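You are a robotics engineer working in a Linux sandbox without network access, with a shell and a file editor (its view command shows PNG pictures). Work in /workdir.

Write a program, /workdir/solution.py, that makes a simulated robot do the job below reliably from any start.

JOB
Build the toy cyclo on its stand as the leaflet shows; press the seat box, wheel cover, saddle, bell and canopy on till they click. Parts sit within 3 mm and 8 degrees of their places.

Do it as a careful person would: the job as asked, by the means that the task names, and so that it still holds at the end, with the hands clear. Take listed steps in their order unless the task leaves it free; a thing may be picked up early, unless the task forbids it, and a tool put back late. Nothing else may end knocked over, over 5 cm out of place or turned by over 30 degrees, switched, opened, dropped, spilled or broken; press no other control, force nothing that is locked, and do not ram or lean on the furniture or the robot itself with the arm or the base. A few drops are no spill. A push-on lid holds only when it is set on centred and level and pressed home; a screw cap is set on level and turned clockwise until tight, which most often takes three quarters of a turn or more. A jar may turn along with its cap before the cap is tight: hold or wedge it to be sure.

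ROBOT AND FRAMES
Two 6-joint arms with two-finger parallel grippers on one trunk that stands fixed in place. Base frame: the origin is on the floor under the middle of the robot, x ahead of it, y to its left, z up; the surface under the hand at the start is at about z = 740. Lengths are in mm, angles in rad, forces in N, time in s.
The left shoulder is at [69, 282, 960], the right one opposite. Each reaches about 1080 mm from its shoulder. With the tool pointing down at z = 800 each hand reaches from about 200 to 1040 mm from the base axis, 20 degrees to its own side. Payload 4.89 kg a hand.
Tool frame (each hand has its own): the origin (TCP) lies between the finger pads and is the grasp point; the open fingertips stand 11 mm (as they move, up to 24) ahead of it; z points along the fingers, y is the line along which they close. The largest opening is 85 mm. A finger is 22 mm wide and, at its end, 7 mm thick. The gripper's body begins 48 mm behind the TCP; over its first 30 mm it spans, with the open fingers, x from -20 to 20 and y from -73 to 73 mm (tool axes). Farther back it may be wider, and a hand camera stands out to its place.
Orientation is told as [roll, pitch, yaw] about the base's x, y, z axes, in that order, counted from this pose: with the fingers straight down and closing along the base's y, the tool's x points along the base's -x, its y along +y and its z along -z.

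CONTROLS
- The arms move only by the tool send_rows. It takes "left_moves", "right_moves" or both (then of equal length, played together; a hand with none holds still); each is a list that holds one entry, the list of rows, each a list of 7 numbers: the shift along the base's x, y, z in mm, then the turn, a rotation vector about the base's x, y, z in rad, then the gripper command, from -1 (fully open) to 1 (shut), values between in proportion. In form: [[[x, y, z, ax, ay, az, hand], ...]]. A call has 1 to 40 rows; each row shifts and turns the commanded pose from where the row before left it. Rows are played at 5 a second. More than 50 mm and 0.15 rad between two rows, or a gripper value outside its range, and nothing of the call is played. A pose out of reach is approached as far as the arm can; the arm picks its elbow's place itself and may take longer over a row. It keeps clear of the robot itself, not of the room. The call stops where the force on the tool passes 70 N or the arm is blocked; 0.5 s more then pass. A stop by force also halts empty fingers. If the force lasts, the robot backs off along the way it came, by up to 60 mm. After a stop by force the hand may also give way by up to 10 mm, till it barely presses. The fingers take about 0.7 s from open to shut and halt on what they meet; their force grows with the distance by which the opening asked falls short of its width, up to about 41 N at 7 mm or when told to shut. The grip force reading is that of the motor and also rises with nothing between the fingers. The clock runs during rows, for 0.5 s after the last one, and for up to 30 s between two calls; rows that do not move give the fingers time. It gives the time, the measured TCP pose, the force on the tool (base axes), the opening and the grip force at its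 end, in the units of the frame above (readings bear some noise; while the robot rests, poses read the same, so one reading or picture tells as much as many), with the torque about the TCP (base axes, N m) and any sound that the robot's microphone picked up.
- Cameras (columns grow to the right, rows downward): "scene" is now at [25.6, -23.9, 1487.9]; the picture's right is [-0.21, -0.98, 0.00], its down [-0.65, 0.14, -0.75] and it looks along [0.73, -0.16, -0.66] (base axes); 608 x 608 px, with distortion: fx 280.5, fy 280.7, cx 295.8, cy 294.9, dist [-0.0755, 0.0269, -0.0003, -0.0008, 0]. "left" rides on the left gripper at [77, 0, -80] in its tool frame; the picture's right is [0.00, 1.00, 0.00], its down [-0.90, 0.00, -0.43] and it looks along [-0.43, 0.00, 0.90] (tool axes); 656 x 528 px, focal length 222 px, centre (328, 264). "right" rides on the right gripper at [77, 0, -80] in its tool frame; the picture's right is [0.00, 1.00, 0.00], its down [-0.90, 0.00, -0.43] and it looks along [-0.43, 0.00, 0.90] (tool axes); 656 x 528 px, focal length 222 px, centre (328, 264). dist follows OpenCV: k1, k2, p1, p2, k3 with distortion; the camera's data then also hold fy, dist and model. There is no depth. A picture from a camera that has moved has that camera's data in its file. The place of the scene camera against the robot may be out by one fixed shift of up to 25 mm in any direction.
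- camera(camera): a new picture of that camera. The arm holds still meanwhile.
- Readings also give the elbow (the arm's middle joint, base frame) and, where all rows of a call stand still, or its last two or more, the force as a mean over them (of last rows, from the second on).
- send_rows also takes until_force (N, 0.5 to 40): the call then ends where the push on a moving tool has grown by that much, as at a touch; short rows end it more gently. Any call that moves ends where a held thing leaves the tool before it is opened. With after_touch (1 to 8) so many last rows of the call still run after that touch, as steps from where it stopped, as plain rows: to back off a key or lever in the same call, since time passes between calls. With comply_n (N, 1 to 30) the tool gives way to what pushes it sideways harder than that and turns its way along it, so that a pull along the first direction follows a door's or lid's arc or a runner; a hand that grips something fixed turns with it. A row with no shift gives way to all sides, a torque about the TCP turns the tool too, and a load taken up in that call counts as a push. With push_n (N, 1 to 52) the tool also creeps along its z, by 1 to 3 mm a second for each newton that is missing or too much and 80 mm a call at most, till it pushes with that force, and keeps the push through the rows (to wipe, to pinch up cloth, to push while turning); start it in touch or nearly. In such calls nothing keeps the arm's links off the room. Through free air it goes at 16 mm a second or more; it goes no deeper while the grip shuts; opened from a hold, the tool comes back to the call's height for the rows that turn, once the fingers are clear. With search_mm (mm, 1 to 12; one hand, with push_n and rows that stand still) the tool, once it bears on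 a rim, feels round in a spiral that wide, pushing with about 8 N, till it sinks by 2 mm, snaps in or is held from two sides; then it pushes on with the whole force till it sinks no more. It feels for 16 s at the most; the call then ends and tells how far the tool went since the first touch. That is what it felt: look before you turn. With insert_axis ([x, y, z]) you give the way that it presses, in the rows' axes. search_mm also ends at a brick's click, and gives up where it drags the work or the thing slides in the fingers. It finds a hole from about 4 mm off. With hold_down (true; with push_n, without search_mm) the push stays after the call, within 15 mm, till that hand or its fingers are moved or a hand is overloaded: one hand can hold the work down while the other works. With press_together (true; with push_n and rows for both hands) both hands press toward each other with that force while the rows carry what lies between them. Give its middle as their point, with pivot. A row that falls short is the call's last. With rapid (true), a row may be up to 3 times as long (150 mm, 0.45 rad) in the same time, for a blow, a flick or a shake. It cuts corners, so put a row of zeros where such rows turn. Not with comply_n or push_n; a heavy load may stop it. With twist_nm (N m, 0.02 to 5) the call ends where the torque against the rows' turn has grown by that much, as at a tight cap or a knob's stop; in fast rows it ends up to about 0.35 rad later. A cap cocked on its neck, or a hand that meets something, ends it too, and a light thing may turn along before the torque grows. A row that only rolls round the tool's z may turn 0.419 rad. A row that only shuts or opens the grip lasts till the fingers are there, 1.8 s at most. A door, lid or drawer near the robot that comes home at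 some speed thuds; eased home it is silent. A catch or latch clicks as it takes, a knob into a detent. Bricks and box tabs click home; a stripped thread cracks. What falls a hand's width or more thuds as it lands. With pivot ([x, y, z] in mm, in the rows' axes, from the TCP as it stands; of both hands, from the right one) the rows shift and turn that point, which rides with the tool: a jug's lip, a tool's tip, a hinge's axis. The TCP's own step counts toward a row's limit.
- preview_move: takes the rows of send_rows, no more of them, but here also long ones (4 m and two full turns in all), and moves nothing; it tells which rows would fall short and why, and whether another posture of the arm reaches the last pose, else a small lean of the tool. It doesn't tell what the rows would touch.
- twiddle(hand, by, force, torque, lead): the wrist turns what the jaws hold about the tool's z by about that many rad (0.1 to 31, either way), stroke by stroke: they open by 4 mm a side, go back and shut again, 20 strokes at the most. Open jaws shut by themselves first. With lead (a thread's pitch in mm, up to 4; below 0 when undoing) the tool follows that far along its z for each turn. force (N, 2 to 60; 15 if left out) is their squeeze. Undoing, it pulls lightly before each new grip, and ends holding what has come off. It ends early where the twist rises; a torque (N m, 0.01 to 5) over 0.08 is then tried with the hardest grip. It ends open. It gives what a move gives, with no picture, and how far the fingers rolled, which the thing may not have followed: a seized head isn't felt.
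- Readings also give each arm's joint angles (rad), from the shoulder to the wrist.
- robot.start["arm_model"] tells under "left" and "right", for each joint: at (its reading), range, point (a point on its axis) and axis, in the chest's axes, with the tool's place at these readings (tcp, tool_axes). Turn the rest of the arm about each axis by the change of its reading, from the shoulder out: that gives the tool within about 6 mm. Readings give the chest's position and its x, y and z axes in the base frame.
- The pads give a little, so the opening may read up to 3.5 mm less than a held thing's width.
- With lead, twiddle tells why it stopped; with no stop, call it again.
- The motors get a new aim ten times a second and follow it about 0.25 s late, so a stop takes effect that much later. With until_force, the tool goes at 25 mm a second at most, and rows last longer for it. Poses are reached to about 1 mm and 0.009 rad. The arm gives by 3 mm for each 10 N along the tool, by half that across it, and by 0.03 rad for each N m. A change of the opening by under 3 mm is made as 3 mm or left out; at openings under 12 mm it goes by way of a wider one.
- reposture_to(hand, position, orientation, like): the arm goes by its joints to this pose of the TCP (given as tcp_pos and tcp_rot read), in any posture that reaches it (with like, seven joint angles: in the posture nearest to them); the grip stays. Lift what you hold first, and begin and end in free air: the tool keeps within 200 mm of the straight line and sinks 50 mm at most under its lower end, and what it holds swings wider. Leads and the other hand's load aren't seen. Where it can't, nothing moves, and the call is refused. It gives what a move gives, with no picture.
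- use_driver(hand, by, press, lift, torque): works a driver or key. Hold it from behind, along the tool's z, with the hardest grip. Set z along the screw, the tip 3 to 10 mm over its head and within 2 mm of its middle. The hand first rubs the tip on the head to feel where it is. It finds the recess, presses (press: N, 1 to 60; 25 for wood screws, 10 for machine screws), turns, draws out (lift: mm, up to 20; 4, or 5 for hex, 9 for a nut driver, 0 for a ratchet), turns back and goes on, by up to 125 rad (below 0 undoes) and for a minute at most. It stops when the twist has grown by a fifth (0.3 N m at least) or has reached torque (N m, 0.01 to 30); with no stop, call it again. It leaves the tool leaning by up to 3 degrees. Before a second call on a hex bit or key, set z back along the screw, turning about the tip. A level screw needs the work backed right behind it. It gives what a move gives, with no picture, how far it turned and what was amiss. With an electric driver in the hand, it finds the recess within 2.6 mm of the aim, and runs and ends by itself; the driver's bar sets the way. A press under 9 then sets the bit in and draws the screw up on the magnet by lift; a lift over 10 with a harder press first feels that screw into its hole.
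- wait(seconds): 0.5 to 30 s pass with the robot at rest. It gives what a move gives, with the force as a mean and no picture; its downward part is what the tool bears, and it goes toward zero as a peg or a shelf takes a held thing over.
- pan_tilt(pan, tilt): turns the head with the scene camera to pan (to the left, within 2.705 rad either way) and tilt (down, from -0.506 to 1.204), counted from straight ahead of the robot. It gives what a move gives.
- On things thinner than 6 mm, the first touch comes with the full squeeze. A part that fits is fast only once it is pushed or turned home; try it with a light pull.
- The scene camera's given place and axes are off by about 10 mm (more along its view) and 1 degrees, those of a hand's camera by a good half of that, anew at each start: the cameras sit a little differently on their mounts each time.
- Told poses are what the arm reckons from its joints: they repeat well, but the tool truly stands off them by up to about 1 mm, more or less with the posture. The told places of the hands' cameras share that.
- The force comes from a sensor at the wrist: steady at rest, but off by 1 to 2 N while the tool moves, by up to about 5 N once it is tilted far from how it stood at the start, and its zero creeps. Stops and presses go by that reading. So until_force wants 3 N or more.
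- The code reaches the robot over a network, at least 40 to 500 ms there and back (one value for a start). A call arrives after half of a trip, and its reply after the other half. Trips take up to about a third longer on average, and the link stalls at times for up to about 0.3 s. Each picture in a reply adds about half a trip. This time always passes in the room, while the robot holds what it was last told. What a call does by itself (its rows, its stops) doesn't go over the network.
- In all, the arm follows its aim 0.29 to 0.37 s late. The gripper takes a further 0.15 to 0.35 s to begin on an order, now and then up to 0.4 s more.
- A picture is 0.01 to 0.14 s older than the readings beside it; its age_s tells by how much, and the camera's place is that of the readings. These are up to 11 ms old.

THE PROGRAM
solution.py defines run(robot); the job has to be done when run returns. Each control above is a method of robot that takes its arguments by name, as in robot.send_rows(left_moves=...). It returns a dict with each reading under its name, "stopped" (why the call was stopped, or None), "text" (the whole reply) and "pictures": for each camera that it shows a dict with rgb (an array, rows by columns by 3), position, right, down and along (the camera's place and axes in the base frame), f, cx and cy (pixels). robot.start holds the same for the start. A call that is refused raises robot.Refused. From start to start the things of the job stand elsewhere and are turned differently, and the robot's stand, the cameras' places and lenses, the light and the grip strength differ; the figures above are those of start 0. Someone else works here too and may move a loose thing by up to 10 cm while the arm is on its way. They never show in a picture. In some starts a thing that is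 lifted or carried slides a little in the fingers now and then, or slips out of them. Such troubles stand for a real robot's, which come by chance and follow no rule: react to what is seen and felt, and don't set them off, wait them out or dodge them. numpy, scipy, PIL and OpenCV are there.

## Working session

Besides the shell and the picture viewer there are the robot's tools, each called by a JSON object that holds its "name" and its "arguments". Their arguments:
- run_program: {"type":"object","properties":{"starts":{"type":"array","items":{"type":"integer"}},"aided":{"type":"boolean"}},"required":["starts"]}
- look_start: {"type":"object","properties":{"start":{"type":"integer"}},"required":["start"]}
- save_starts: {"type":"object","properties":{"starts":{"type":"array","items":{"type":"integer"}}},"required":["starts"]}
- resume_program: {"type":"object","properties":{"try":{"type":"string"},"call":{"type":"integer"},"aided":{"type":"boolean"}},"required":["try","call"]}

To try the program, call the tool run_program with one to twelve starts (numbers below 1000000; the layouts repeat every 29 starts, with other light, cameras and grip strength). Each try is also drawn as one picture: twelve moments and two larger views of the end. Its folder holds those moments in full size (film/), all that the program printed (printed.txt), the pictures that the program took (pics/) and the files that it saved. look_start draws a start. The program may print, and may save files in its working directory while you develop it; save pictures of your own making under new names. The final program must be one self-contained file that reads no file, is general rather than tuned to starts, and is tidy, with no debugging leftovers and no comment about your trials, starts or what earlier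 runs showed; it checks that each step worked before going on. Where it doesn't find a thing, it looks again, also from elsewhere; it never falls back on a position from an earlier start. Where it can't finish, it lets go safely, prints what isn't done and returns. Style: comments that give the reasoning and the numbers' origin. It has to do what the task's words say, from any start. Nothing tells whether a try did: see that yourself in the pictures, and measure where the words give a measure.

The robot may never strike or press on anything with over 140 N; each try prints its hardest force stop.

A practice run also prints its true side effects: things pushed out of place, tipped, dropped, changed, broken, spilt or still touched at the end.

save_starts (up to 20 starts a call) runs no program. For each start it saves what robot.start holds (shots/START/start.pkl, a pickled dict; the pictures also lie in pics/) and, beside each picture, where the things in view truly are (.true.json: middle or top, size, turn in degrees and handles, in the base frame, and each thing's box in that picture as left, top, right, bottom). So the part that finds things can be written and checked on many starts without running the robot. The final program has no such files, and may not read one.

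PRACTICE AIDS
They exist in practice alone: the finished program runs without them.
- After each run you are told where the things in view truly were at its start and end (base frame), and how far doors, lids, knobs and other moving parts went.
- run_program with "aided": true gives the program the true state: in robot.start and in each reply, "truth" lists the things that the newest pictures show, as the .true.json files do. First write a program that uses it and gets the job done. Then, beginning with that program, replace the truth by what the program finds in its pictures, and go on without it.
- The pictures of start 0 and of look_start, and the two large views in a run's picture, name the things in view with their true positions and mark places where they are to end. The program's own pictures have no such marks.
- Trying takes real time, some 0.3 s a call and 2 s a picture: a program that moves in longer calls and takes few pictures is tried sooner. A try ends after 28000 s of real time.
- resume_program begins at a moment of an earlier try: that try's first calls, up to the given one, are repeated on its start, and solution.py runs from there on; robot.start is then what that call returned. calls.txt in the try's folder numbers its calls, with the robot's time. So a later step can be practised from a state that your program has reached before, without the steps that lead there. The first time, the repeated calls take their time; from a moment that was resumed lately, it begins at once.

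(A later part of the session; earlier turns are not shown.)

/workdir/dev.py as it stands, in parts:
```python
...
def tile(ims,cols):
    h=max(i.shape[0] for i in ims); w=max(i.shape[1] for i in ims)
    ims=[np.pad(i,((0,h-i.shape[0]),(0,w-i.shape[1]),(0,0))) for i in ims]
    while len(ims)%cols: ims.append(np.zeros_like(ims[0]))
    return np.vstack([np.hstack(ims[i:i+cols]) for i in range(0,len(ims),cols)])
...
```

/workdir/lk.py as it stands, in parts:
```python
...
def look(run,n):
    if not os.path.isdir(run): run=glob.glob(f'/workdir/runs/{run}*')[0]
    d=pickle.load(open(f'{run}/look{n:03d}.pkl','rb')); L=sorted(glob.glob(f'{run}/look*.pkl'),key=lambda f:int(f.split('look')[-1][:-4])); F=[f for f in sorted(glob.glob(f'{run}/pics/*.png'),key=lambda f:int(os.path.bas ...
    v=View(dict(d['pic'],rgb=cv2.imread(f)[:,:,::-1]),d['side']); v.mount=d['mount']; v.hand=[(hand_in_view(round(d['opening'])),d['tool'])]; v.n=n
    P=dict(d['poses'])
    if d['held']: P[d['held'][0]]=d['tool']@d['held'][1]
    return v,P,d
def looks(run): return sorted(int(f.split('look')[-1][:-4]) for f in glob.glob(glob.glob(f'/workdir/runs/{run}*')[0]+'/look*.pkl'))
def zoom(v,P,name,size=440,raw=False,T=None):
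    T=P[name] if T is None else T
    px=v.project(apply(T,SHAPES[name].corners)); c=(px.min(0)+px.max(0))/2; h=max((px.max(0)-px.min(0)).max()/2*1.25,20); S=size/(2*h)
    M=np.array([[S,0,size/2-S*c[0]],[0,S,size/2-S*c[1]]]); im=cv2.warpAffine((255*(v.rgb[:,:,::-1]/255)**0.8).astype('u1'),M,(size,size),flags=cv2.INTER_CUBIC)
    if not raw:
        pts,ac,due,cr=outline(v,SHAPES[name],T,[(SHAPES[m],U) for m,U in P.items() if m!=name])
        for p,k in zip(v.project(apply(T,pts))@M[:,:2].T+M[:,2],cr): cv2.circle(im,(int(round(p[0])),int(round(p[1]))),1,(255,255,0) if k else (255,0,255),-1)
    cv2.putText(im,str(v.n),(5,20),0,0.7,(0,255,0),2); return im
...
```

{"name": "run_program", "arguments": {"starts": [51,32,36,40], "aided": true}}

```text
start 51: the program ran to its end; ended at 1228 s after 523 calls; force stops 0; side effects: none; picture: runs/015_start51/film.png
truly, at the start (base frame, mm): cyclo frame middle [925.0, 169.0, 753.0], turned 4.0 degrees; front wheel pair middle [965.0, 274.0, 786.0], turned -90.0 degrees; pedal crank middle [775.0, 276.0, 786.0], turned -90.0 degrees; single wheel middle [860.0, 276.0, 786.0], turned -90.0 degrees; footrest middle [648.0, -122.0, 760.0], turned 83.0 degrees; handlebar middle [810.0, -507.0, 784.0], turned -109.0 degrees; seat pad middle [743.0, -345.0, 748.0], turned -25.0 degrees; backrest middle [611.0, -198.0, 784.0], turned -1.0 degrees; seat box middle [939.0, -355.0, 759.0], turned 65.0 degrees; wheel cover middle [928.0, -212.0, 761.0], turned -95.0 degrees; saddle middle [931.0, -494.0, 753.0], turned 147.0 degrees; bell middle [985.0, -269.0, 748.0], turned 175.0 degrees; canopy middle [934.0, 5.0, 749.0], turned 177.0 degrees
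truly, at the end (base frame, mm): cyclo frame middle [820.0, -95.0, 797.0], turned -90.0 degrees; front wheel pair middle [819.0, -18.0, 795.0], turned -90.0 degrees; pedal crank middle [819.0, -123.0, 795.0], turned 90.0 degrees; single wheel middle [819.0, -214.0, 795.0], turned 90.0 degrees; footrest middle [820.0, 43.0, 820.0], turned -90.0 degrees; handlebar middle [820.0, -80.0, 844.0], turned -90.0 degrees; seat pad middle [820.0, -12.0, 837.0], turned 180.0 degrees; backrest middle [820.0, -44.0, 873.0], turned -90.0 degrees; seat box middle [820.0, -20.0, 819.0], turned -90.0 degrees; wheel cover middle [820.0, -213.0, 823.0], turned -90.0 degrees; saddle middle [820.0, -121.0, 834.0], turned -90.0 degrees; bell middle [820.0, -80.0, 888.0], turned 153.0 degrees; canopy middle [820.0, -11.0, 917.0], turned -90.0 degrees
ed
[380] canopy: right FINAL w=53.8 open 74/74 tilt 0/0 cost 2.3 at [736. 150.] (0.7s)
   [383] find canopy (1 views, 1, 0s) area 0.92 edges 0.97/329 [730.9 151.8 740. ] [   0.     0.  -179.6] mid [731. 152. 750.] {'centre': [731.0, 150.0, 749.0], 'yaw': -180.0, 'tilt': 0}
canopy: the canopy lies otherwise than planned
[383] canopy: right FINAL w=53.8 open 74/74 tilt 0/0 cost 1.7 at [731. 152.] (0.7s)
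   HEARD 404 snap 16
   [409] seat canopy [-1.81  0.2  -0.79] [ 0.5  -0.93 -0.03] sup 0.96/527
   [412] seat canopy [-1.71  0.56 -1.89] [-0.43 -0.72 -0.26] sup 0.94/466
   [418] seat canopy [-1.52  0.14 -1.17] [-0.17 -1.28 -0.13] sup 0.96/529
   [421] seat canopy [-1.71  0.58 -1.73] [-0.48 -0.84 -0.15] sup 0.95/469
   [427] seat canopy [-1.3   0.08 -1.5 ] [-0.09 -1.45 -0.14] sup 0.96/520
   [430] seat canopy [-1.74  0.54 -1.88] [-0.34 -0.85 -0.19] sup 0.95/471
   [436] seat canopy [-1.82 -0.03 -0.75] [ 0.13 -1.95 -0.06] sup 0.96/507
   [439] seat canopy [-1.69  0.72 -1.87] [-0.56 -0.81 -0.36] sup 0.95/468
   [445] seat canopy [-1.64  0.06 -1.  ] [ 0.08 -2.47 -0.05] sup 0.97/503
   [448] seat canopy [-1.84  0.55 -1.9 ] [-0.54 -0.94  0.03] sup 0.95/469
   [454] seat canopy [-1.44  0.05 -1.54] [ 0.04 -0.97 -0.17] sup 0.96/524
   [457] seat canopy [-1.79  0.57 -1.88] [-0.43 -0.85 -0.07] sup 0.95/472
   [463] seat canopy [-1.24  0.15 -1.63] [ 0.09 -1.87 -0.13] sup 0.96/527
   [466] seat canopy [-1.68  0.59 -1.86] [-0.5  -0.82 -0.18] sup 0.95/467
   [472] seat canopy [-1.34  0.12 -1.55] [-0.1  -1.7  -0.16] sup 0.96/526
   [475] seat canopy [-1.69  0.44 -1.93] [-0.39 -0.8  -0.25] sup 0.95/468
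   [481] seat canopy [-1.77 -0.06 -1.07] [ 0.16 -2.24 -0.05] sup 0.96/505
   [484] seat canopy [-1.76  0.51 -1.73] [-0.44 -0.94 -0.09] sup 0.95/470
   [490] seat canopy [-1.64  0.14 -1.17] [ 0.05 -1.2  -0.16] sup 0.96/527
   [493] seat canopy [-1.7   0.55 -1.87] [-0.37 -0.81 -0.27] sup 0.95/471
   [499] seat canopy [-1.36  0.25 -1.62] [ 0.02 -1.54 -0.17] sup 0.97/523
   [502] seat canopy [-1.74  0.61 -1.74] [-0.63 -0.96 -0.15] sup 0.95/470
   [508] seat canopy [-1.28  0.13 -1.39] [-0.18 -1.5  -0.16] sup 0.97/518
   [511] seat canopy [-1.68  0.54 -1.75] [-0.41 -0.83 -0.25] sup 0.95/463
   [517] seat canopy [-1.21  0.21 -1.52] [-0.05 -1.94 -0.19] sup 0.97/524
   [520] seat canopy [-1.79  0.51 -1.95] [-0.49 -0.78 -0.15] sup 0.95/468
gave up on the canopy
Not done: canopy.
calls 523 sim 1228s real 1099s off: ['wheel cover [ 0.1 -0.2  1.8] tilt 0', 'canopy [ 0.1  1.8 -0.6] tilt 1']

start 32: the program ran to its end; ended at 871 s after 400 calls; force stops 0; side effects: none; picture: runs/015_start32/film.png
truly, at the start (base frame, mm): cyclo frame middle [488.0, 177.0, 753.0], turned -84.0 degrees; front wheel pair middle [765.0, 374.0, 786.0], turned -90.0 degrees; pedal crank middle [575.0, 376.0, 786.0], turned -90.0 degrees; single wheel middle [660.0, 376.0, 786.0], turned -90.0 degrees; footrest middle [892.0, -225.0, 760.0], turned -55.0 degrees; handlebar middle [667.0, -397.0, 784.0], turned -72.0 degrees; seat pad middle [913.0, -357.0, 748.0], turned 124.0 degrees; backrest middle [708.0, -313.0, 784.0], turned 136.0 degrees; seat box middle [738.0, -226.0, 759.0], turned 99.0 degrees; wheel cover middle [780.0, 40.0, 761.0], turned 30.0 degrees; saddle middle [570.0, -272.0, 753.0], turned -19.0 degrees; bell middle [828.0, -289.0, 748.0], turned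 46.0 degrees; canopy middle [463.0, -45.0, 749.0], turned -35.0 degrees
truly, at the end (base frame, mm): cyclo frame middle [620.0, 5.0, 797.0], turned -90.0 degrees; front wheel pair middle [619.0, 82.0, 795.0], turned 90.0 degrees; pedal crank middle [619.0, -23.0, 795.0], turned -90.0 degrees; single wheel middle [619.0, -113.0, 795.0], turned 90.0 degrees; footrest middle [620.0, 143.0, 820.0], turned -90.0 degrees; handlebar middle [619.0, 20.0, 844.0], turned 90.0 degrees; seat pad middle [620.0, 88.0, 837.0], turned 0.0 degrees; backrest middle [708.0, -313.0, 784.0], turned 136.0 degrees; seat box middle [620.0, 80.0, 819.0], turned -90.0 degrees; wheel cover middle [619.0, -113.0, 821.0], turned -90.0 degrees; saddle middle [620.0, -21.0, 834.0], turned -91.0 degrees; bell middle [628.0, 87.0, 761.0], turned 135.0 degrees; canopy middle [463.0, -45.0, 749.0], turned -35.0 degrees
376.] (1.5s)
[127] seat box: right FINAL w=53.6 open 74/59 tilt 0/0 cost 2.2 at [ 737. -226.] (1.8s)
   HEARD 155 snap 12
[156] wheel cover: right FINAL w=46.8 open 67/67 tilt 0/0 cost 1.1 at [780.  40.] (0.2s)
   [173] touch 4 N at [-0.2   0.03  6.74]
   [174] touch 6 N at [-0.11 -0.17  6.14]
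   HEARD 195 snap 30
[197] footrest: right FINAL w=53.6 open 68/74 tilt 0/0 cost 1.8 at [ 894. -228.] (0.7s)
   [213] touch 4 N at [-0.09 -0.33 -0.13]
[216] saddle: right via [ 777.8 -125.   740. ] [  0.   0. 180.] w=43.2 open 63/63 tilt 46/45 cost 6.8 at [ 582. -241.] (1.5s)
   [229] grip [0.88 0.66 0.53] [ 0.08  1.93 -0.48] shift [ 0.28 -0.37  0.26] sup 0.85/35 of 77
[233] saddle: right FINAL w=43.2 open 63/63 tilt 0/0 cost 0.9 at [ 778. -125.] (0.1s)
   [244] SLID [-0.59  0.36 -0.71] [-0.3   1.19 -0.18] shift [ 0.45 -0.41  0.04] sup 0.75/25 0.74/38 0.45/5 of 51
   HEARD 260 snap 22
[261] seat pad: right FINAL w=49.6 open 70/64 tilt 0/0 cost 1.5 at [ 912. -357.] (1.1s)
[281] handlebar: right FINAL w=19.8 open 40/40 tilt 0/0 cost 2.1 at [ 667. -397.] (1.8s)
[302] bell: right FINAL w=17.9 open 38/38 tilt 0/0 cost 1.6 at [ 828. -289.] (4.3s)
   [314] grip [-0.22  0.01 -0.09] [-0.01 -0.1  -0.  ] shift [-0.39 -0.58  0.39] sup 0.15/-7 0.16/-8 0.24/-5 0.23/-6 0.20/-5 0.24/-5 of 27
   [316] touch 5 N at [0.76 0.52 0.18]
   [317] SLID [ 4.87  0.82 10.9 ] [-0.35  2.7   0.04] shift [-0.51 -0.69  0.61] sup 0.13/-8 0.14/-8 0.18/-7 0.45/2 0.09/-9 0.09/-11 of 31
   [319] grip [ 0.12 -0.93  0.07] [ 0.41  0.03 -0.07] shift [-0.25 -0.78  0.52] sup 0.37/-1 0.45/2 0.47/3 0.19/-10 0.26/-6 0.26/-6 of 40
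   HEARD 322 thud 
   [324] seat bell [ 1.06 -2.7  -2.35] [ 1.01  0.12 -0.12] sup 0.37/41
bell: the bell isn't felt at its height
bell: the bell isn't felt at its height
bell: the bell isn't felt at its height
bell: the bell isn't felt at its height
bell: the bell isn't felt at its height
bell: the bell isn't felt at its height
bell: the bell isn't felt at its height
bell: the bell isn't felt at its height
bell: the bell isn't felt at its height
bell: the bell isn't felt at its height
bell: the bell isn't felt at its height
bell: the bell isn't felt at its height
bell: the bell isn't felt at its height
bell: the bell isn't felt at its height
bell: the bell isn't felt at its height
gave up on the bell
Not done: bell, backrest, canopy.
calls 400 sim 870s real 803s off: ['bell [   8.3   66.6 -127.3] tilt 90', 'backrest [  88.3 -368.9  -88.7] tilt 0', 'canopy [-156.6 -132.4 -168.6] tilt 0']

start 36: the program ran to its end; ended at 985 s after 400 calls; force stops 0; side effects: none; picture: runs/015_start36/film.png
truly, at the start (base frame, mm): cyclo frame middle [941.0, 79.0, 753.0], turned -87.0 degrees; front wheel pair middle [865.0, 424.0, 786.0], turned -90.0 degrees; pedal crank middle [675.0, 426.0, 786.0], turned -90.0 degrees; single wheel middle [760.0, 426.0, 786.0], turned -90.0 degrees; footrest middle [549.0, -18.0, 760.0], turned -152.0 degrees; handlebar middle [911.0, -212.0, 784.0], turned -94.0 degrees; seat pad middle [847.0, 49.0, 748.0], turned -41.0 degrees; backrest middle [746.0, -245.0, 784.0], turned -121.0 degrees; seat box middle [840.0, -83.0, 759.0], turned 68.0 degrees; wheel cover middle [673.0, -350.0, 761.0], turned -98.0 degrees; saddle middle [621.0, -143.0, 753.0], turned 144.0 degrees; bell middle [928.0, -302.0,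 748.0], turned -126.0 degrees; canopy middle [590.0, 204.0, 749.0], turned -114.0 degrees
truly, at the end (base frame, mm): cyclo frame middle [720.0, 55.0, 797.0], turned -90.0 degrees; front wheel pair middle [722.0, 132.0, 795.0], turned -90.0 degrees; pedal crank middle [720.0, 27.0, 795.0], turned 90.0 degrees; single wheel middle [720.0, -63.0, 795.0], turned 90.0 degrees; footrest middle [720.0, 192.0, 820.0], turned -90.0 degrees; handlebar middle [721.0, 70.0, 844.0], turned -90.0 degrees; seat pad middle [721.0, 137.0, 837.0], turned -180.0 degrees; backrest middle [721.0, 105.0, 873.0], turned -90.0 degrees; seat box middle [720.0, 130.0, 819.0], turned -90.0 degrees; wheel cover middle [721.0, -63.0, 821.0], turned 90.0 degrees; saddle middle [720.0, 29.0, 834.0], turned -91.0 degrees; bell middle [721.0, 70.0, 888.0], turned -162.0 degrees; canopy middle [590.0, 204.0, 749.0], turned -114.0 degrees
.  -0.  65.5] mid [594. 208. 750.] {'centre': [590.0, 204.0, 749.0], 'yaw': -114.0, 'tilt': 0}
canopy: the canopy lies otherwise than planned
[378] canopy: left FINAL w=53.8 open 74/74 tilt 0/0 cost 1.7 at [594. 208.] (2.1s)
   [381] find canopy (1 views, 1, 0s) area 0.86 edges 0.97/359 [591.4 203.1 740. ] [   0.     0.  -114.2] mid [591. 203. 750.] {'centre': [590.0, 204.0, 749.0], 'yaw': -114.0, 'tilt': 0}
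canopy: the canopy lies otherwise than planned
[381] canopy: left FINAL w=53.8 open 74/74 tilt 0/0 cost 1.3 at [591. 203.] (0.5s)
   [384] find canopy (1 views, 1, 0s) area 0.86 edges 0.93/369 [595.8 207.6 740. ] [-0.  -0.  65.6] mid [596. 208. 750.] {'centre': [590.0, 204.0, 749.0], 'yaw': -114.0, 'tilt': 0}
canopy: the canopy lies otherwise than planned
[384] canopy: left FINAL w=53.8 open 74/74 tilt 0/0 cost 1.9 at [596. 208.] (1.9s)
   [387] find canopy (1 views, 1, 0s) area 0.82 edges 0.92/358 [587.8 204.7 740. ] [  -0.     0.  -114.2] mid [588. 205. 750.] {'centre': [590.0, 204.0, 749.0], 'yaw': -114.0, 'tilt': 0}
canopy: the canopy lies otherwise than planned
[387] canopy: left FINAL w=53.8 open 74/74 tilt 0/0 cost 1.3 at [588. 205.] (0.3s)
   [390] find canopy (1 views, 1, 0s) area 0.90 edges 0.97/369 [593.9 208.3 740. ] [-0.  -0.  65.7] mid [594. 208. 750.] {'centre': [590.0, 204.0, 749.0], 'yaw': -114.0, 'tilt': 0}
canopy: the canopy lies otherwise than planned
[390] canopy: left FINAL w=53.8 open 74/74 tilt 0/0 cost 1.7 at [594. 208.] (1.6s)
   [393] find canopy (1 views, 1, 0s) area 0.90 edges 0.97/358 [590.3 203.6 740. ] [   0.     0.  -114.2] mid [590. 204. 750.] {'centre': [590.0, 204.0, 749.0], 'yaw': -114.0, 'tilt': 0}
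canopy: the canopy lies otherwise than planned
[393] canopy: left FINAL w=53.8 open 74/74 tilt 0/0 cost 1.3 at [590. 204.] (0.3s)
   [396] find canopy (1 views, 1, 0s) area 0.86 edges 0.97/369 [592.3 208.9 740. ] [ 0.   0.  65.6] mid [592. 209. 750.] {'centre': [590.0, 204.0, 749.0], 'yaw': -114.0, 'tilt': 0}
canopy: the canopy lies otherwise than planned
[396] canopy: left FINAL w=53.8 open 74/74 tilt 0/0 cost 1.7 at [592. 209.] (1.6s)
   [399] find canopy (1 views, 1, 0s) area 0.87 edges 0.97/358 [590.  203.7 740. ] [  -0.     0.  -114.3] mid [590. 204. 750.] {'centre': [590.0, 204.0, 749.0], 'yaw': -114.0, 'tilt': 0}
canopy: the canopy lies otherwise than planned
gave up on the canopy
Not done: canopy.
calls 400 sim 985s real 920s off: ['front wheel pair [2.  0.5 0.5] tilt 15', 'canopy [-129.8   67.2 -168.5] tilt 0']

start 40: the program ran to its end; ended at 874 s after 387 calls; force stops 0; side effects: none; picture: runs/015_start40/film.png
truly, at the start (base frame, mm): cyclo frame middle [668.0, 25.0, 753.0], turned -123.0 degrees; front wheel pair middle [915.0, 224.0, 786.0], turned -90.0 degrees; pedal crank middle [725.0, 226.0, 786.0], turned -90.0 degrees; single wheel middle [810.0, 226.0, 786.0], turned -90.0 degrees; footrest middle [944.0, -23.0, 760.0], turned -26.0 degrees; handlebar middle [931.0, -517.0, 784.0], turned -95.0 degrees; seat pad middle [675.0, -307.0, 748.0], turned 87.0 degrees; backrest middle [978.0, -328.0, 784.0], turned 17.0 degrees; seat box middle [894.0, -399.0, 759.0], turned -49.0 degrees; wheel cover middle [901.0, -133.0, 761.0], turned -169.0 degrees; saddle middle [873.0, -674.0, 753.0], turned 84.0 degrees; bell middle [716.0, -577.0, 748.0], turned -137.0 degrees; canopy middle [966.0, 89.0, 749.0],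 turned -4.0 degrees
truly, at the end (base frame, mm): cyclo frame middle [770.0, -144.0, 797.0], turned -90.0 degrees; front wheel pair middle [769.0, -68.0, 795.0], turned -90.0 degrees; pedal crank middle [770.0, -173.0, 795.0], turned 90.0 degrees; single wheel middle [770.0, -262.0, 795.0], turned 90.0 degrees; footrest middle [770.0, -7.0, 820.0], turned -90.0 degrees; handlebar middle [770.0, -129.0, 844.0], turned 90.0 degrees; seat pad middle [770.0, -62.0, 837.0], turned 0.0 degrees; backrest middle [770.0, -93.0, 873.0], turned -90.0 degrees; seat box middle [770.0, -70.0, 819.0], turned -90.0 degrees; wheel cover middle [770.0, -263.0, 821.0], turned -90.0 degrees; saddle middle [770.0, -171.0, 834.0], turned -89.0 degrees; bell middle [770.0, -129.0, 888.0], turned -55.0 degrees; canopy middle [770.0, -61.0, 917.0], turned -90.0 degrees
42 tilt 0/0 cost 1.9 at [709.  89.] (2.7s)
[49] front wheel pair: left FINAL w=9.3 open 29/29 tilt 15/0 cost 1.6 at [915. 224.] (0.5s)
[70] pedal crank: left FINAL w=36 open 56/56 tilt 0/15 cost 4.0 at [725. 226.] (4.0s)
[89] single wheel: left FINAL w=9.3 open 29/29 tilt 15/30 cost 7.0 at [810. 226.] (4.7s)
   [105] grip [0.34 0.09 0.47] [-0.09  0.19  0.23] shift [ 0.2  -0.7  -0.36] sup 0.41/1 0.40/-0 0.41/1 0.32/-4 0.26/-8 0.23/-12 of 58
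   [110] seat single wheel [1.21 0.2  1.15] [-0.29 -0.01  0.51] sup 0.46/53
[110] seat box: right FINAL w=67.6 open 85/82 tilt 0/0 cost 1.4 at [ 893. -399.] (0.4s)
   HEARD 138 snap 16
[139] wheel cover: right FINAL w=46.8 open 67/67 tilt 0/0 cost 1.0 at [ 901. -133.] (0.1s)
   HEARD 172 snap 30
[174] footrest: left FINAL w=53.6 open 74/74 tilt 22/22 cost 5.0 at [947. -24.] (0.2s)
[194] saddle: right via [607.2 -91.4 749.9] [85.2  0.   0. ] w=37.8 open 58/58 tilt 9/5 cost 1.5 at [ 839. -669.] (1.2s)
[211] saddle: right via [605.  -72.8 740. ] [ 0.  0. 90.] w=43.2 open 63/63 tilt 40/45 cost 5.7 at [607. -91.] (2.6s)
   [214] find saddle (1 views, 6t, 1s) area 0.91 edges 0.84/103 [604.8 -93.2 753.3] [89.9 -9.2 -0.8] mid [ 602. -127.  753.] {'centre': [603.0, -127.0, 753.0], 'yaw': -1.0, 'tilt': 90}
saddle: the saddle lies otherwise than planned
[214] saddle: right via [605.  -72.8 740. ] [ 0.  0. 90.] w=43.2 open 63/63 tilt 46/45 cost 6.8 at [605. -93.] (2.2s)
[230] saddle: right FINAL w=43.2 open 63/63 tilt 0/0 cost 0.9 at [605. -73.] (0.1s)
   [246] touch 4 N at [ 0.43 -0.1   7.37]
   HEARD 256 snap 12
[257] seat pad: right FINAL w=49.6 open 70/64 tilt 0/0 cost 1.4 at [ 674. -307.] (0.3s)
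[276] handlebar: right FINAL w=19.8 open 40/40 tilt 0/0 cost 2.1 at [ 930. -516.] (0.7s)
[296] bell: right FINAL w=17.9 open 38/38 tilt 0/0 cost 1.5 at [ 716. -576.] (8.5s)
   HEARD 320 snap 12
[321] backrest: right FINAL w=53.8 open 74/74 tilt 8/7 cost 1.6 at [ 980. -327.] (0.1s)
   [339] touch 4 N at [-0.03  0.27  8.46]
[343] canopy: left FINAL w=53.8 open 74/74 tilt 22/22 cost 4.8 at [966.  89.] (0.1s)
   HEARD 362 snap 16
   [367] seat canopy [-5.04  0.15 -1.81] [-0.12 -3.61 -0.12] sup 0.92/568
   [371] seat canopy [-4.88 -0.09 -1.24] [-0.55 -2.61 -0.22] sup 0.96/424
   [381] seat canopy [-1.38  0.5  -0.13] [-0.13 -1.74 -0.43] sup 0.94/461
   [384] seat canopy [-1.38  0.49 -0.58] [-0.3  -0.4  -0.16] sup 0.96/517
The cyclo is built.
calls 387 sim 874s real 806s off: ['backrest [0.6 1.6 0.5] tilt 1', 'canopy [ 0.6  2.1 -0.5] tilt 1']
```

```bash
cd /workdir; head -75 runs/015_start51/printed.txt | cut -c1-220; echo ------; head -12 runs/015_start32/printed.txt | cut -c1-220; echo -----; head -60 runs/015_start36/printed.txt | cut -c1-220
```

```text
   mounts ['[2.2 0.9 4. ] [ 0.4 -0.6  0.1]', '[ -1.5   0.6 -10.5] [ 0.3 -0.3  0. ]'] stand [819.7  22.2 740.1] [ -0.   0. -90.]
[28] canopy: left via [680. -25. 740.] [ 0.  0. 90.] w=53.8 open 74/74 tilt 15/15 cost 2.4 at [934.   5.] (2.5s)
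   [32] find canopy (1 views, 1, 0s) area 0.94 edges 0.93/463 [940.  102.5 740. ] [  0.   -0.  172.6] mid [940. 103. 750.] {'centre': [941.0, 103.0, 749.0], 'yaw': 173.0, 'tilt': 0}
frame: the canopy lies otherwise than planned
[32] frame: left FINAL w=53.8 open 68/74 tilt 0/0 cost 2.4 at [849. 163.] (1.6s)
[54] front wheel pair: left FINAL w=9.3 open 29/29 tilt 15/0 cost 1.4 at [965. 274.] (0.3s)
   [66] SLID [-1.59  0.28  6.86] [-0.21  4.7  -0.03] shift [-0.72  0.32  0.06] sup 0.42/-9 0.72/96 0.72/92 0.72/93 0.73/101 0.54/30 of 363
   [71] touch 4 N at [-0.5   0.42  0.  ]
[74] pedal crank: left FINAL w=36 open 56/56 tilt 0/15 cost 3.9 at [775. 276.] (3.4s)
   [85] SLID [ 0.1  -0.12  0.14] [-0.06 -2.46  0.13] shift [-0.57  0.05 -0.05] sup 0.55/20 0.59/32 0.58/31 of 126
   [93] seat pedal crank [-0.84  0.39 -1.28] [ 2.71 -2.78  1.05] sup 0.56/127
[93] single wheel: left FINAL w=9.3 open 29/29 tilt 15/30 cost 7.4 at [860. 276.] (4.9s)
   [105] SLID [ 1.78 -0.3   2.21] [ 0.11 -0.1  -0.19] shift [-0.59  0.11 -0.23] sup 0.43/2 0.76/23 0.77/25 0.45/4 0.49/8 0.54/10 of 65
   [108] grip [-0.24  0.3  -0.17] [-0.01 -0.14  0.36] shift [-0.4   0.06 -0.31] sup 0.43/2 0.44/2 0.45/3 0.42/1 0.42/1 0.21/-9 of 61
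   [113] seat single wheel [0.31 0.78 0.53] [ 0.45 -0.03 -0.91] sup 0.44/72
[113] seat box: right FINAL w=67.6 open 85/82 tilt 0/0 cost 1.4 at [ 939. -355.] (0.5s)
   STOP 123 stopped in row 7 (right hand): the held thing left the tool; the commanded pose is now the measured  [ 940.2 -354.8  754.8] [ 0.1  0.4 65.1]
seat box: stopped in row 7 (right hand): the held thing left the tool; the commanded pose is now the measured one
   [132] find seat box (3 views, 7t, 4s) area 0.95 edges 0.68/271 [ 940.5 -362.1  740. ] [-0.  -0.  59.9] mid [ 941. -362.  759.] {'centre': [941.0, -362.0, 759.0], 'yaw': 60.0, 'tilt': 0}
[132] seat box: right FINAL w=67.6 open 85/82 tilt 0/0 cost 1.4 at [ 941. -362.] (0.3s)
   [143] grip [ 0.12 -0.13  2.55] [-0.04 -0.4   0.22] shift [-0.37 -0.05 -0.17] sup 0.69/56 0.66/57 0.63/54 of 126
   HEARD 159 snap 22
[160] wheel cover: right FINAL w=46.8 open 67/67 tilt 0/0 cost 1.3 at [ 928. -212.] (0.3s)
   [170] SLID [ 0.04 -0.08  8.09] [ 0.2   1.04 -0.2 ] shift [-0.61  0.48  0.76] sup 0.22/-24 0.73/50 0.72/49 0.74/52 0.73/50 0.69/45 of 137
   HEARD 192 snap 30
   HEARD 193 pop 
[194] footrest: right FINAL w=53.6 open 74/74 tilt 0/0 cost 1.4 at [ 649. -118.] (0.4s)
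[215] saddle: right via [657.2 -41.4 749.9] [85.2  0.   0. ] w=37.8 open 58/58 tilt 13/12 cost 2.1 at [ 911. -521.] (1.2s)
[231] saddle: right via [655.  -72.8 740. ] [ 0.  0. 90.] w=43.2 open 63/63 tilt 25/60 cost 5.8 at [657. -41.] (3.6s)
   [234] find saddle (1 views, 6t, 1s) area 0.79 edges 0.59/155 [656.  -42.  751.4] [86.  -6.7 -0.5] mid [653. -76. 753.] {'centre': [654.0, -75.0, 753.0], 'yaw': -1.0, 'tilt': 88}
saddle: the saddle lies otherwise than planned
[234] saddle: right via [655.  -72.8 740. ] [ 0.  0. 90.] w=43.2 open 63/63 tilt 27/60 cost 6.5 at [656. -42.] (4.2s)
[249] saddle: right FINAL w=43.2 open 63/63 tilt 0/0 cost 0.9 at [655. -73.] (0.2s)
   [266] SLID [-0.05  0.06 -0.42] [ 0.    0.75 -0.01] shift [ 0.14 -0.37  0.54] sup 0.80/16 0.78/22 0.50/3 of 59
   HEARD 277 snap 12
[278] seat pad: right FINAL w=49.6 open 70/64 tilt 0/0 cost 1.3 at [ 743. -344.] (0.5s)
[297] handlebar: right FINAL w=19.8 open 40/40 tilt 0/0 cost 2.1 at [ 810. -507.] (1.3s)
   [308] SLID [-0.37  0.3   5.44] [-0.09 -0.3   0.  ] shift [ 0.19 -0.32  0.69] sup 0.48/16 0.78/48 0.79/50 0.80/52 0.75/46 0.47/15 of 132
[316] bell: right FINAL w=17.9 open 38/38 tilt 7/7 cost 2.4 at [ 985. -269.] (0.9s)
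   [335] seat bell [-0.33 -0.59  1.42] [ 1.05 -0.06 -0.04] sup 0.68/49
   HEARD 340 snap 8
[341] backrest: right FINAL w=53.8 open 74/74 tilt 0/0 cost 0.9 at [ 613. -198.] (0.2s)
[360] canopy: left via [730. 150. 740.] [  0.   0. 180.] w=53.8 open 74/74 tilt 0/0 cost 1.0 at [940. 103.] (2.4s)
[376] canopy: right FINAL w=53.8 open 74/74 tilt 0/0 cost 1.7 at [730. 150.] (0.5s)
   [380] find canopy (1 views, 1, 0s) area 0.90 edges 0.98/330 [736.3 150.2 740. ] [ 0.  -0.   0.4] mid [736. 150. 750.] {'centre': [731.0, 150.0, 749.0], 'yaw': -180.0, 'tilt': 0}
canopy: the canopy lies otherwise than planned
[380] canopy: right FINAL w=53.8 open 74/74 tilt 0/0 cost 2.3 at [736. 150.] (0.7s)
   [383] find canopy (1 views, 1, 0s) area 0.92 edges 0.97/329 [730.9 151.8 740. ] [   0.     0.  -179.6] mid [731. 152. 750.] {'centre': [731.0, 150.0, 749.0], 'yaw': -180.0, 'tilt': 0}
canopy: the canopy lies otherwise than planned
[383] canopy: right FINAL w=53.8 open 74/74 tilt 0/0 cost 1.7 at [731. 152.] (0.7s)
   HEARD 404 snap 16
   [409] seat canopy [-1.81  0.2  -0.79] [ 0.5  -0.93 -0.03] sup 0.96/527
   [412] seat canopy [-1.71  0.56 -1.89] [-0.43 -0.72 -0.26] sup 0.94/466
   [418] seat canopy [-1.52  0.14 -1.17] [-0.17 -1.28 -0.13] sup 0.96/529
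   [421] seat canopy [-1.71  0.58 -1.73] [-0.48 -0.84 -0.15] sup 0.95/469
   [427] seat canopy [-1.3   0.08 -1.5 ] [-0.09 -1.45 -0.14] sup 0.96/520
   [430] seat canopy [-1.74  0.54 -1.88] [-0.34 -0.85 -0.19] sup 0.95/471
   [436] seat canopy [-1.82 -0.03 -0.75] [ 0.13 -1.95 -0.06] sup 0.96/507
   [439] seat canopy [-1.69  0.72 -1.87] [-0.56 -0.81 -0.36] sup 0.95/468
   [445] seat canopy [-1.64  0.06 -1.  ] [ 0.08 -2.47 -0.05] sup 0.97/503
   [448] seat canopy [-1.84  0.55 -1.9 ] [-0.54 -0.94  0.03] sup 0.95/469
   [454] seat canopy [-1.44  0.05 -1.54] [ 0.04 -0.97 -0.17] sup 0.96/524
   [457] seat canopy [-1.79  0.57 -1.88] [-0.43 -0.85 -0.07] sup 0.95/472
   [463] seat canopy [-1.24  0.15 -1.63] [ 0.09 -1.87 -0.13] sup 0.96/527
   [466] seat canopy [-1.68  0.59 -1.86] [-0.5  -0.82 -0.18] sup 0.95/467
   [472] seat canopy [-1.34  0.12 -1.55] [-0.1  -1.7  -0.16] sup 0.96/526
   [475] seat canopy [-1.69  0.44 -1.93] [-0.39 -0.8  -0.25] sup 0.95/468
   [481] seat canopy [-1.77 -0.06 -1.07] [ 0.16 -2.24 -0.05] sup 0.96/505
   [484] seat canopy [-1.76  0.51 -1.73] [-0.44 -0.94 -0.09] sup 0.95/470
   [490] seat canopy [-1.64  0.14 -1.17] [ 0.05 -1.2  -0.16] sup 0.96/527
   [493] seat canopy [-1.7   0.55 -1.87] [-0.37 -0.81 -0.27] sup 0.95/471
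   [499] seat canopy [-1.36  0.25 -1.62] [ 0.02 -1.54 -0.17] sup 0.97/523
   [502] seat canopy [-1.74  0.61 -1.74] [-0.63 -0.96 -0.15] sup 0.95/470
   [508] seat canopy [-1.28  0.13 -1.39] [-0.18 -1.5  -0.16] sup 0.97/518
   [511] seat canopy [-1.68  0.54 -1.75] [-0.41 -0.83 -0.25] sup 0.95/463
------
   mounts ['[-2.6 -2.4 -9.1] [-0.3 -0.4  0.6]', '[  1.4   2.3 -10.6] [-0.4  0.4  0.1]'] stand [619.7 122.3 740.1] [  0.  -0. -90.]
[28] frame: left FINAL w=21.8 open 42/42 tilt 0/0 cost 1.4 at [479. 253.] (1.4s)
[47] front wheel pair: left FINAL w=9.3 open 29/29 tilt 15/0 cost 1.4 at [765. 374.] (0.7s)
   STOP 58 stopped in row 6 (left hand): the held thing left the tool; the commanded pose is now the measured o [764.6 374.  808.7] [ -0.7 -14.9 -90.1]
front wheel pair: stopped in row 6 (left hand): the held thing left the tool; the commanded pose is now the measured one
   [67] find front wheel pair (3 views, 2t, 1s) area 0.49 edges 0.72/643 [766.2 374.4 786. ] [ 0.4 15.7 90. ] mid [766. 374. 786.] {'centre': [767.0, 374.0, 786.0], 'yaw': -90.0, 'tilt': 15}
[67] front wheel pair: left FINAL w=9.3 open 29/29 tilt 16/0 cost 1.4 at [766. 374.] (0.2s)
   [79] SLID [-0.8   0.48  3.3 ] [-0.33 -0.66 -0.2 ] shift [-0.33 -0.07  0.18] sup 0.51/42 0.65/68 0.66/70 of 326
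[87] pedal crank: left FINAL w=36 open 56/56 tilt 15/0 cost 1.9 at [575. 376.] (0.9s)
   [106] seat pedal crank [-0.5   0.42  0.87] [ 2.55 -1.53  0.26] sup 0.68/113
[106] single wheel: left FINAL w=9.3 open 29/29 tilt 16/0 cost 2.1 at [660. 376.] (1.5s)
[127] seat box: right FINAL w=53.6 open 74/59 tilt 0/0 cost 2.2 at [ 737. -226.] (1.8s)
-----
   mounts ['[ 4.1 -1.6  6.7] [ 0.7  0.3 -0.3]', '[-0.2 -5.2 -0.4] [ 0.  -0.4  0.2]'] stand [720.1 171.4 739.9] [  0.1  -0.1 -90.1]
[28] frame: left FINAL w=53.8 open 74/74 tilt 15/15 cost 4.1 at [938. 154.] (0.2s)
[47] front wheel pair: left FINAL w=9.3 open 29/29 tilt 15/0 cost 1.4 at [866. 423.] (0.5s)
[67] pedal crank: left FINAL w=36 open 56/56 tilt 15/0 cost 1.9 at [676. 425.] (0.9s)
   [87] seat pedal crank [ 0.38 -0.21 -0.22] [-2.4   1.34 -0.43] sup 0.50/114
[87] single wheel: left FINAL w=9.3 open 29/29 tilt 15/0 cost 1.9 at [761. 425.] (0.7s)
[108] seat box: right FINAL w=67.6 open 85/82 tilt 0/0 cost 1.7 at [840. -83.] (1.7s)
   [121] SLID [-0.36  0.3   0.74] [ 0.04 -1.25  0.15] shift [0.42 0.63 0.03] sup 0.50/23 0.49/34 0.49/34 of 134
   [124] grip [ 0.16  0.22 -0.27] [ 0.19 -0.22  0.11] shift [0.04 0.64 0.19] sup 0.42/29 0.42/30 0.42/29 0.29/-43 0.43/28 0.43/30 of 128
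   HEARD 136 snap 16
[137] wheel cover: right FINAL w=46.8 open 67/67 tilt 0/0 cost 1.0 at [ 673. -350.] (0.2s)
   HEARD 169 snap 22
[171] footrest: left FINAL w=53.6 open 74/74 tilt 0/0 cost 1.3 at [545. -20.] (0.3s)
[191] saddle: right via [557.2   8.6 749.9] [85.2  0.   0. ] w=37.8 open 58/58 tilt 9/5 cost 1.5 at [ 600. -170.] (1.9s)
[208] saddle: right via [555.    2.2 740. ] [ 0.  0. 90.] w=43.2 open 63/63 tilt 40/45 cost 5.7 at [557.   9.] (3.8s)
   [211] find saddle (1 views, 6t, 1s) area 0.76 edges 0.78/96 [554.8   7.9 752.8] [89.7 -9.5 -0.9] mid [552. -26. 753.] {'centre': [553.0, -26.0, 753.0], 'yaw': -1.0, 'tilt': 90}
saddle: the saddle lies otherwise than planned
[211] saddle: right via [555.    2.2 740. ] [ 0.  0. 90.] w=43.2 open 63/63 tilt 38/53 cost 6.9 at [555.   8.] (2.2s)
[227] saddle: left FINAL w=43.2 open 63/63 tilt 0/0 cost 0.9 at [555.   2.] (0.2s)
   [243] SLID [-0.27 -0.19 -0.22] [0.15 0.39 0.03] shift [ 0.87 -0.61 -0.36] sup 0.65/22 0.64/31 0.40/-3 of 71
   [245] touch 4 N at [-0.07  0.39  7.59]
   HEARD 257 snap 22
[258] seat pad: left FINAL w=49.6 open 70/64 tilt 0/0 cost 1.3 at [847.  49.] (0.4s)
[277] handlebar: right FINAL w=19.8 open 40/40 tilt 0/0 cost 2.2 at [ 910. -213.] (1.2s)
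[297] bell: right FINAL w=17.9 open 38/38 tilt 0/0 cost 1.7 at [ 927. -303.] (14.0s)
   [315] seat bell [-0.28 -0.1   2.14] [ 0.11  0.78 -0.25] sup 0.82/47
   HEARD 321 snap 12
[322] backrest: right FINAL w=53.8 open 74/74 tilt 0/0 cost 1.2 at [ 744. -248.] (0.1s)
   [333] SLID [-0.25  0.27 11.45] [-0.12  4.36 -0.02] shift [ 0.34 -0.95  0.19] sup 0.21/-58 0.26/-58 0.45/-8 0.45/-2 0.25/-28 0.18/-44 of 152
   [336] SLID [-0.81 -0.21  5.39] [ 0.41 -6.25  0.01] shift [ 0.4  -0.62  0.37] sup 0.41/-17 0.42/-18 0.64/34 0.62/30 0.42/-18 0.43/-22 of 154
   [338] SLID [0.34 0.23 6.05] [-0.21  0.81 -0.05] shift [ 0.4  -0.84  0.49] sup 0.38/-22 0.64/34 0.64/34 0.63/36 0.60/42 0.20/-47 of 132
   [342] touch 4 N at [0.23 0.43 7.94]
   [343] touch 6 N at [0.34 0.32 8.04]
[350] canopy: left FINAL w=53.8 open 74/74 tilt 0/0 cost 1.3 at [590. 203.] (0.5s)
   [354] find canopy (1 views, 1, 0s) area 0.87 edges 0.97/368 [594.6 208.2 740. ] [ 0.   0.  65.7] mid [595. 208. 750.] {'centre': [590.0, 204.0, 749.0], 'yaw': -114.0, 'tilt': 0}
canopy: the canopy lies otherwise than planned
[354] canopy: left FINAL w=53.8 open 74/74 tilt 0/0 cost 1.7 at [595. 208.] (1.5s)
   [357] find canopy (1 views, 1, 0s) area 0.87 edges 0.95/359 [589.2 204.  740. ] [  -0.    -0.  -114.3] mid [589. 204. 750.] {'centre': [590.0, 204.0, 749.0], 'yaw': -114.0, 'tilt': 0}
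canopy: the canopy lies otherwise than planned
[357] canopy: left FINAL w=53.8 open 74/74 tilt 0/0 cost 1.3 at [589. 204.] (0.3s)
   [360] find canopy (1 views, 1, 0s) area 0.93 edges 0.97/371 [593.1 208.6 740. ] [-0.   0.  65.7] mid [593. 209. 750.] {'centre': [590.0, 204.0, 749.0], 'yaw': -114.0, 'tilt': 0}
canopy: the canopy lies otherwise than planned
[360] canopy: left FINAL w=53.8 open 74/74 tilt 0/0 cost 1.7 at [593. 209.] (1.6s)
   [363] find canopy (1 views, 1, 0s) area 0.90 edges 0.96/358 [589.6 204.2 740.1] [   0.     0.  -114.2] mid [590. 204. 750.] {'centre': [590.0, 204.0, 749.0], 'yaw': -114.0, 'tilt': 0}
canopy: the canopy lies otherwise than planned
[363] canopy: left FINAL w=53.8 open 74/74 tilt 0/0 cost 1.3 at [590. 204.] (0.4s)
   [366] find canopy (1 views, 1, 0s) area 0.90 edges 0.97/370 [592.7 208.9 740. ] [-0.   0.  65.7] mid [593. 209. 750.] {'centre': [590.0, 204.0, 749.0], 'yaw': -114.0, 'tilt': 0}
canopy: the canopy lies otherwise than planned
[366] canopy: left FINAL w=53.8 open 74/74 tilt 0/0 cost 1.7 at [593. 209.] (1.6s)
   [369] find canopy (1 views, 1, 0s) area 0.92 edges 0.96/358 [589.6 203.9 740. ] [   0.    -0.  -114.4] mid [590. 204. 750.] {'centre': [590.0, 204.0, 749.0], 'yaw': -114.0, 'tilt': 0}
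canopy: the canopy lies otherwise than planned
[369] canopy: left FINAL w=53.8 open 74/74 tilt 0/0 cost 1.3 at [590. 204.] (0.3s)
   [372] find canopy (1 views, 1, 0s) area 0.86 edges 0.98/371 [593.2 208.5 740. ] [ 0.   0.  65.6] mid [593. 209. 750.] {'centre': [590.0, 204.0, 749.0], 'yaw': -114.0, 'tilt': 0}
canopy: the canopy lies otherwise than planned
[372] canopy: left FINAL w=53.8 open 74/74 tilt 0/0 cost 1.6 at [593. 209.] (2.0s)
   [375] find canopy (1 views, 1, 0s) area 0.91 edges 0.96/358 [589.6 204.1 740. ] [  -0.    -0.  -114.3] mid [590. 204. 750.] {'centre': [590.0, 204.0, 749.0], 'yaw': -114.0, 'tilt': 0}
canopy: the canopy lies otherwise than planned
[375] canopy: left FINAL w=53.8 open 74/74 tilt 0/0 cost 1.3 at [590. 204.] (0.3s)
   [378] find canopy (1 views, 1, 0s) area 0.92 edges 0.96/368 [593.9 208.3 740. ] [ 0.  -0.  65.5] mid [594. 208. 750.] {'centre': [590.0, 204.0, 749.0], 'yaw': -114.0, 'tilt': 0}
canopy: the canopy lies otherwise than planned
```

```bash
cd /workdir && rm -f v/a.png; python3 - <<'E'
from lk import *
print(looks('015_start36')[-14:], looks('015_start32')[-10:])
ims=[]
for n in (378,381):
    v,P,d=look('015_start36',n); ims+= [zoom(v,P,'canopy',600,raw=True),zoom(v,P,'canopy',600)]
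cv2.imwrite('v/a.png',tile(ims,2))
E
```

```text
[360, 363, 366, 369, 372, 375, 378, 381, 384, 387, 390, 393, 396, 399] [288, 294, 297, 302, 305, 308, 314, 317, 319, 324]
```

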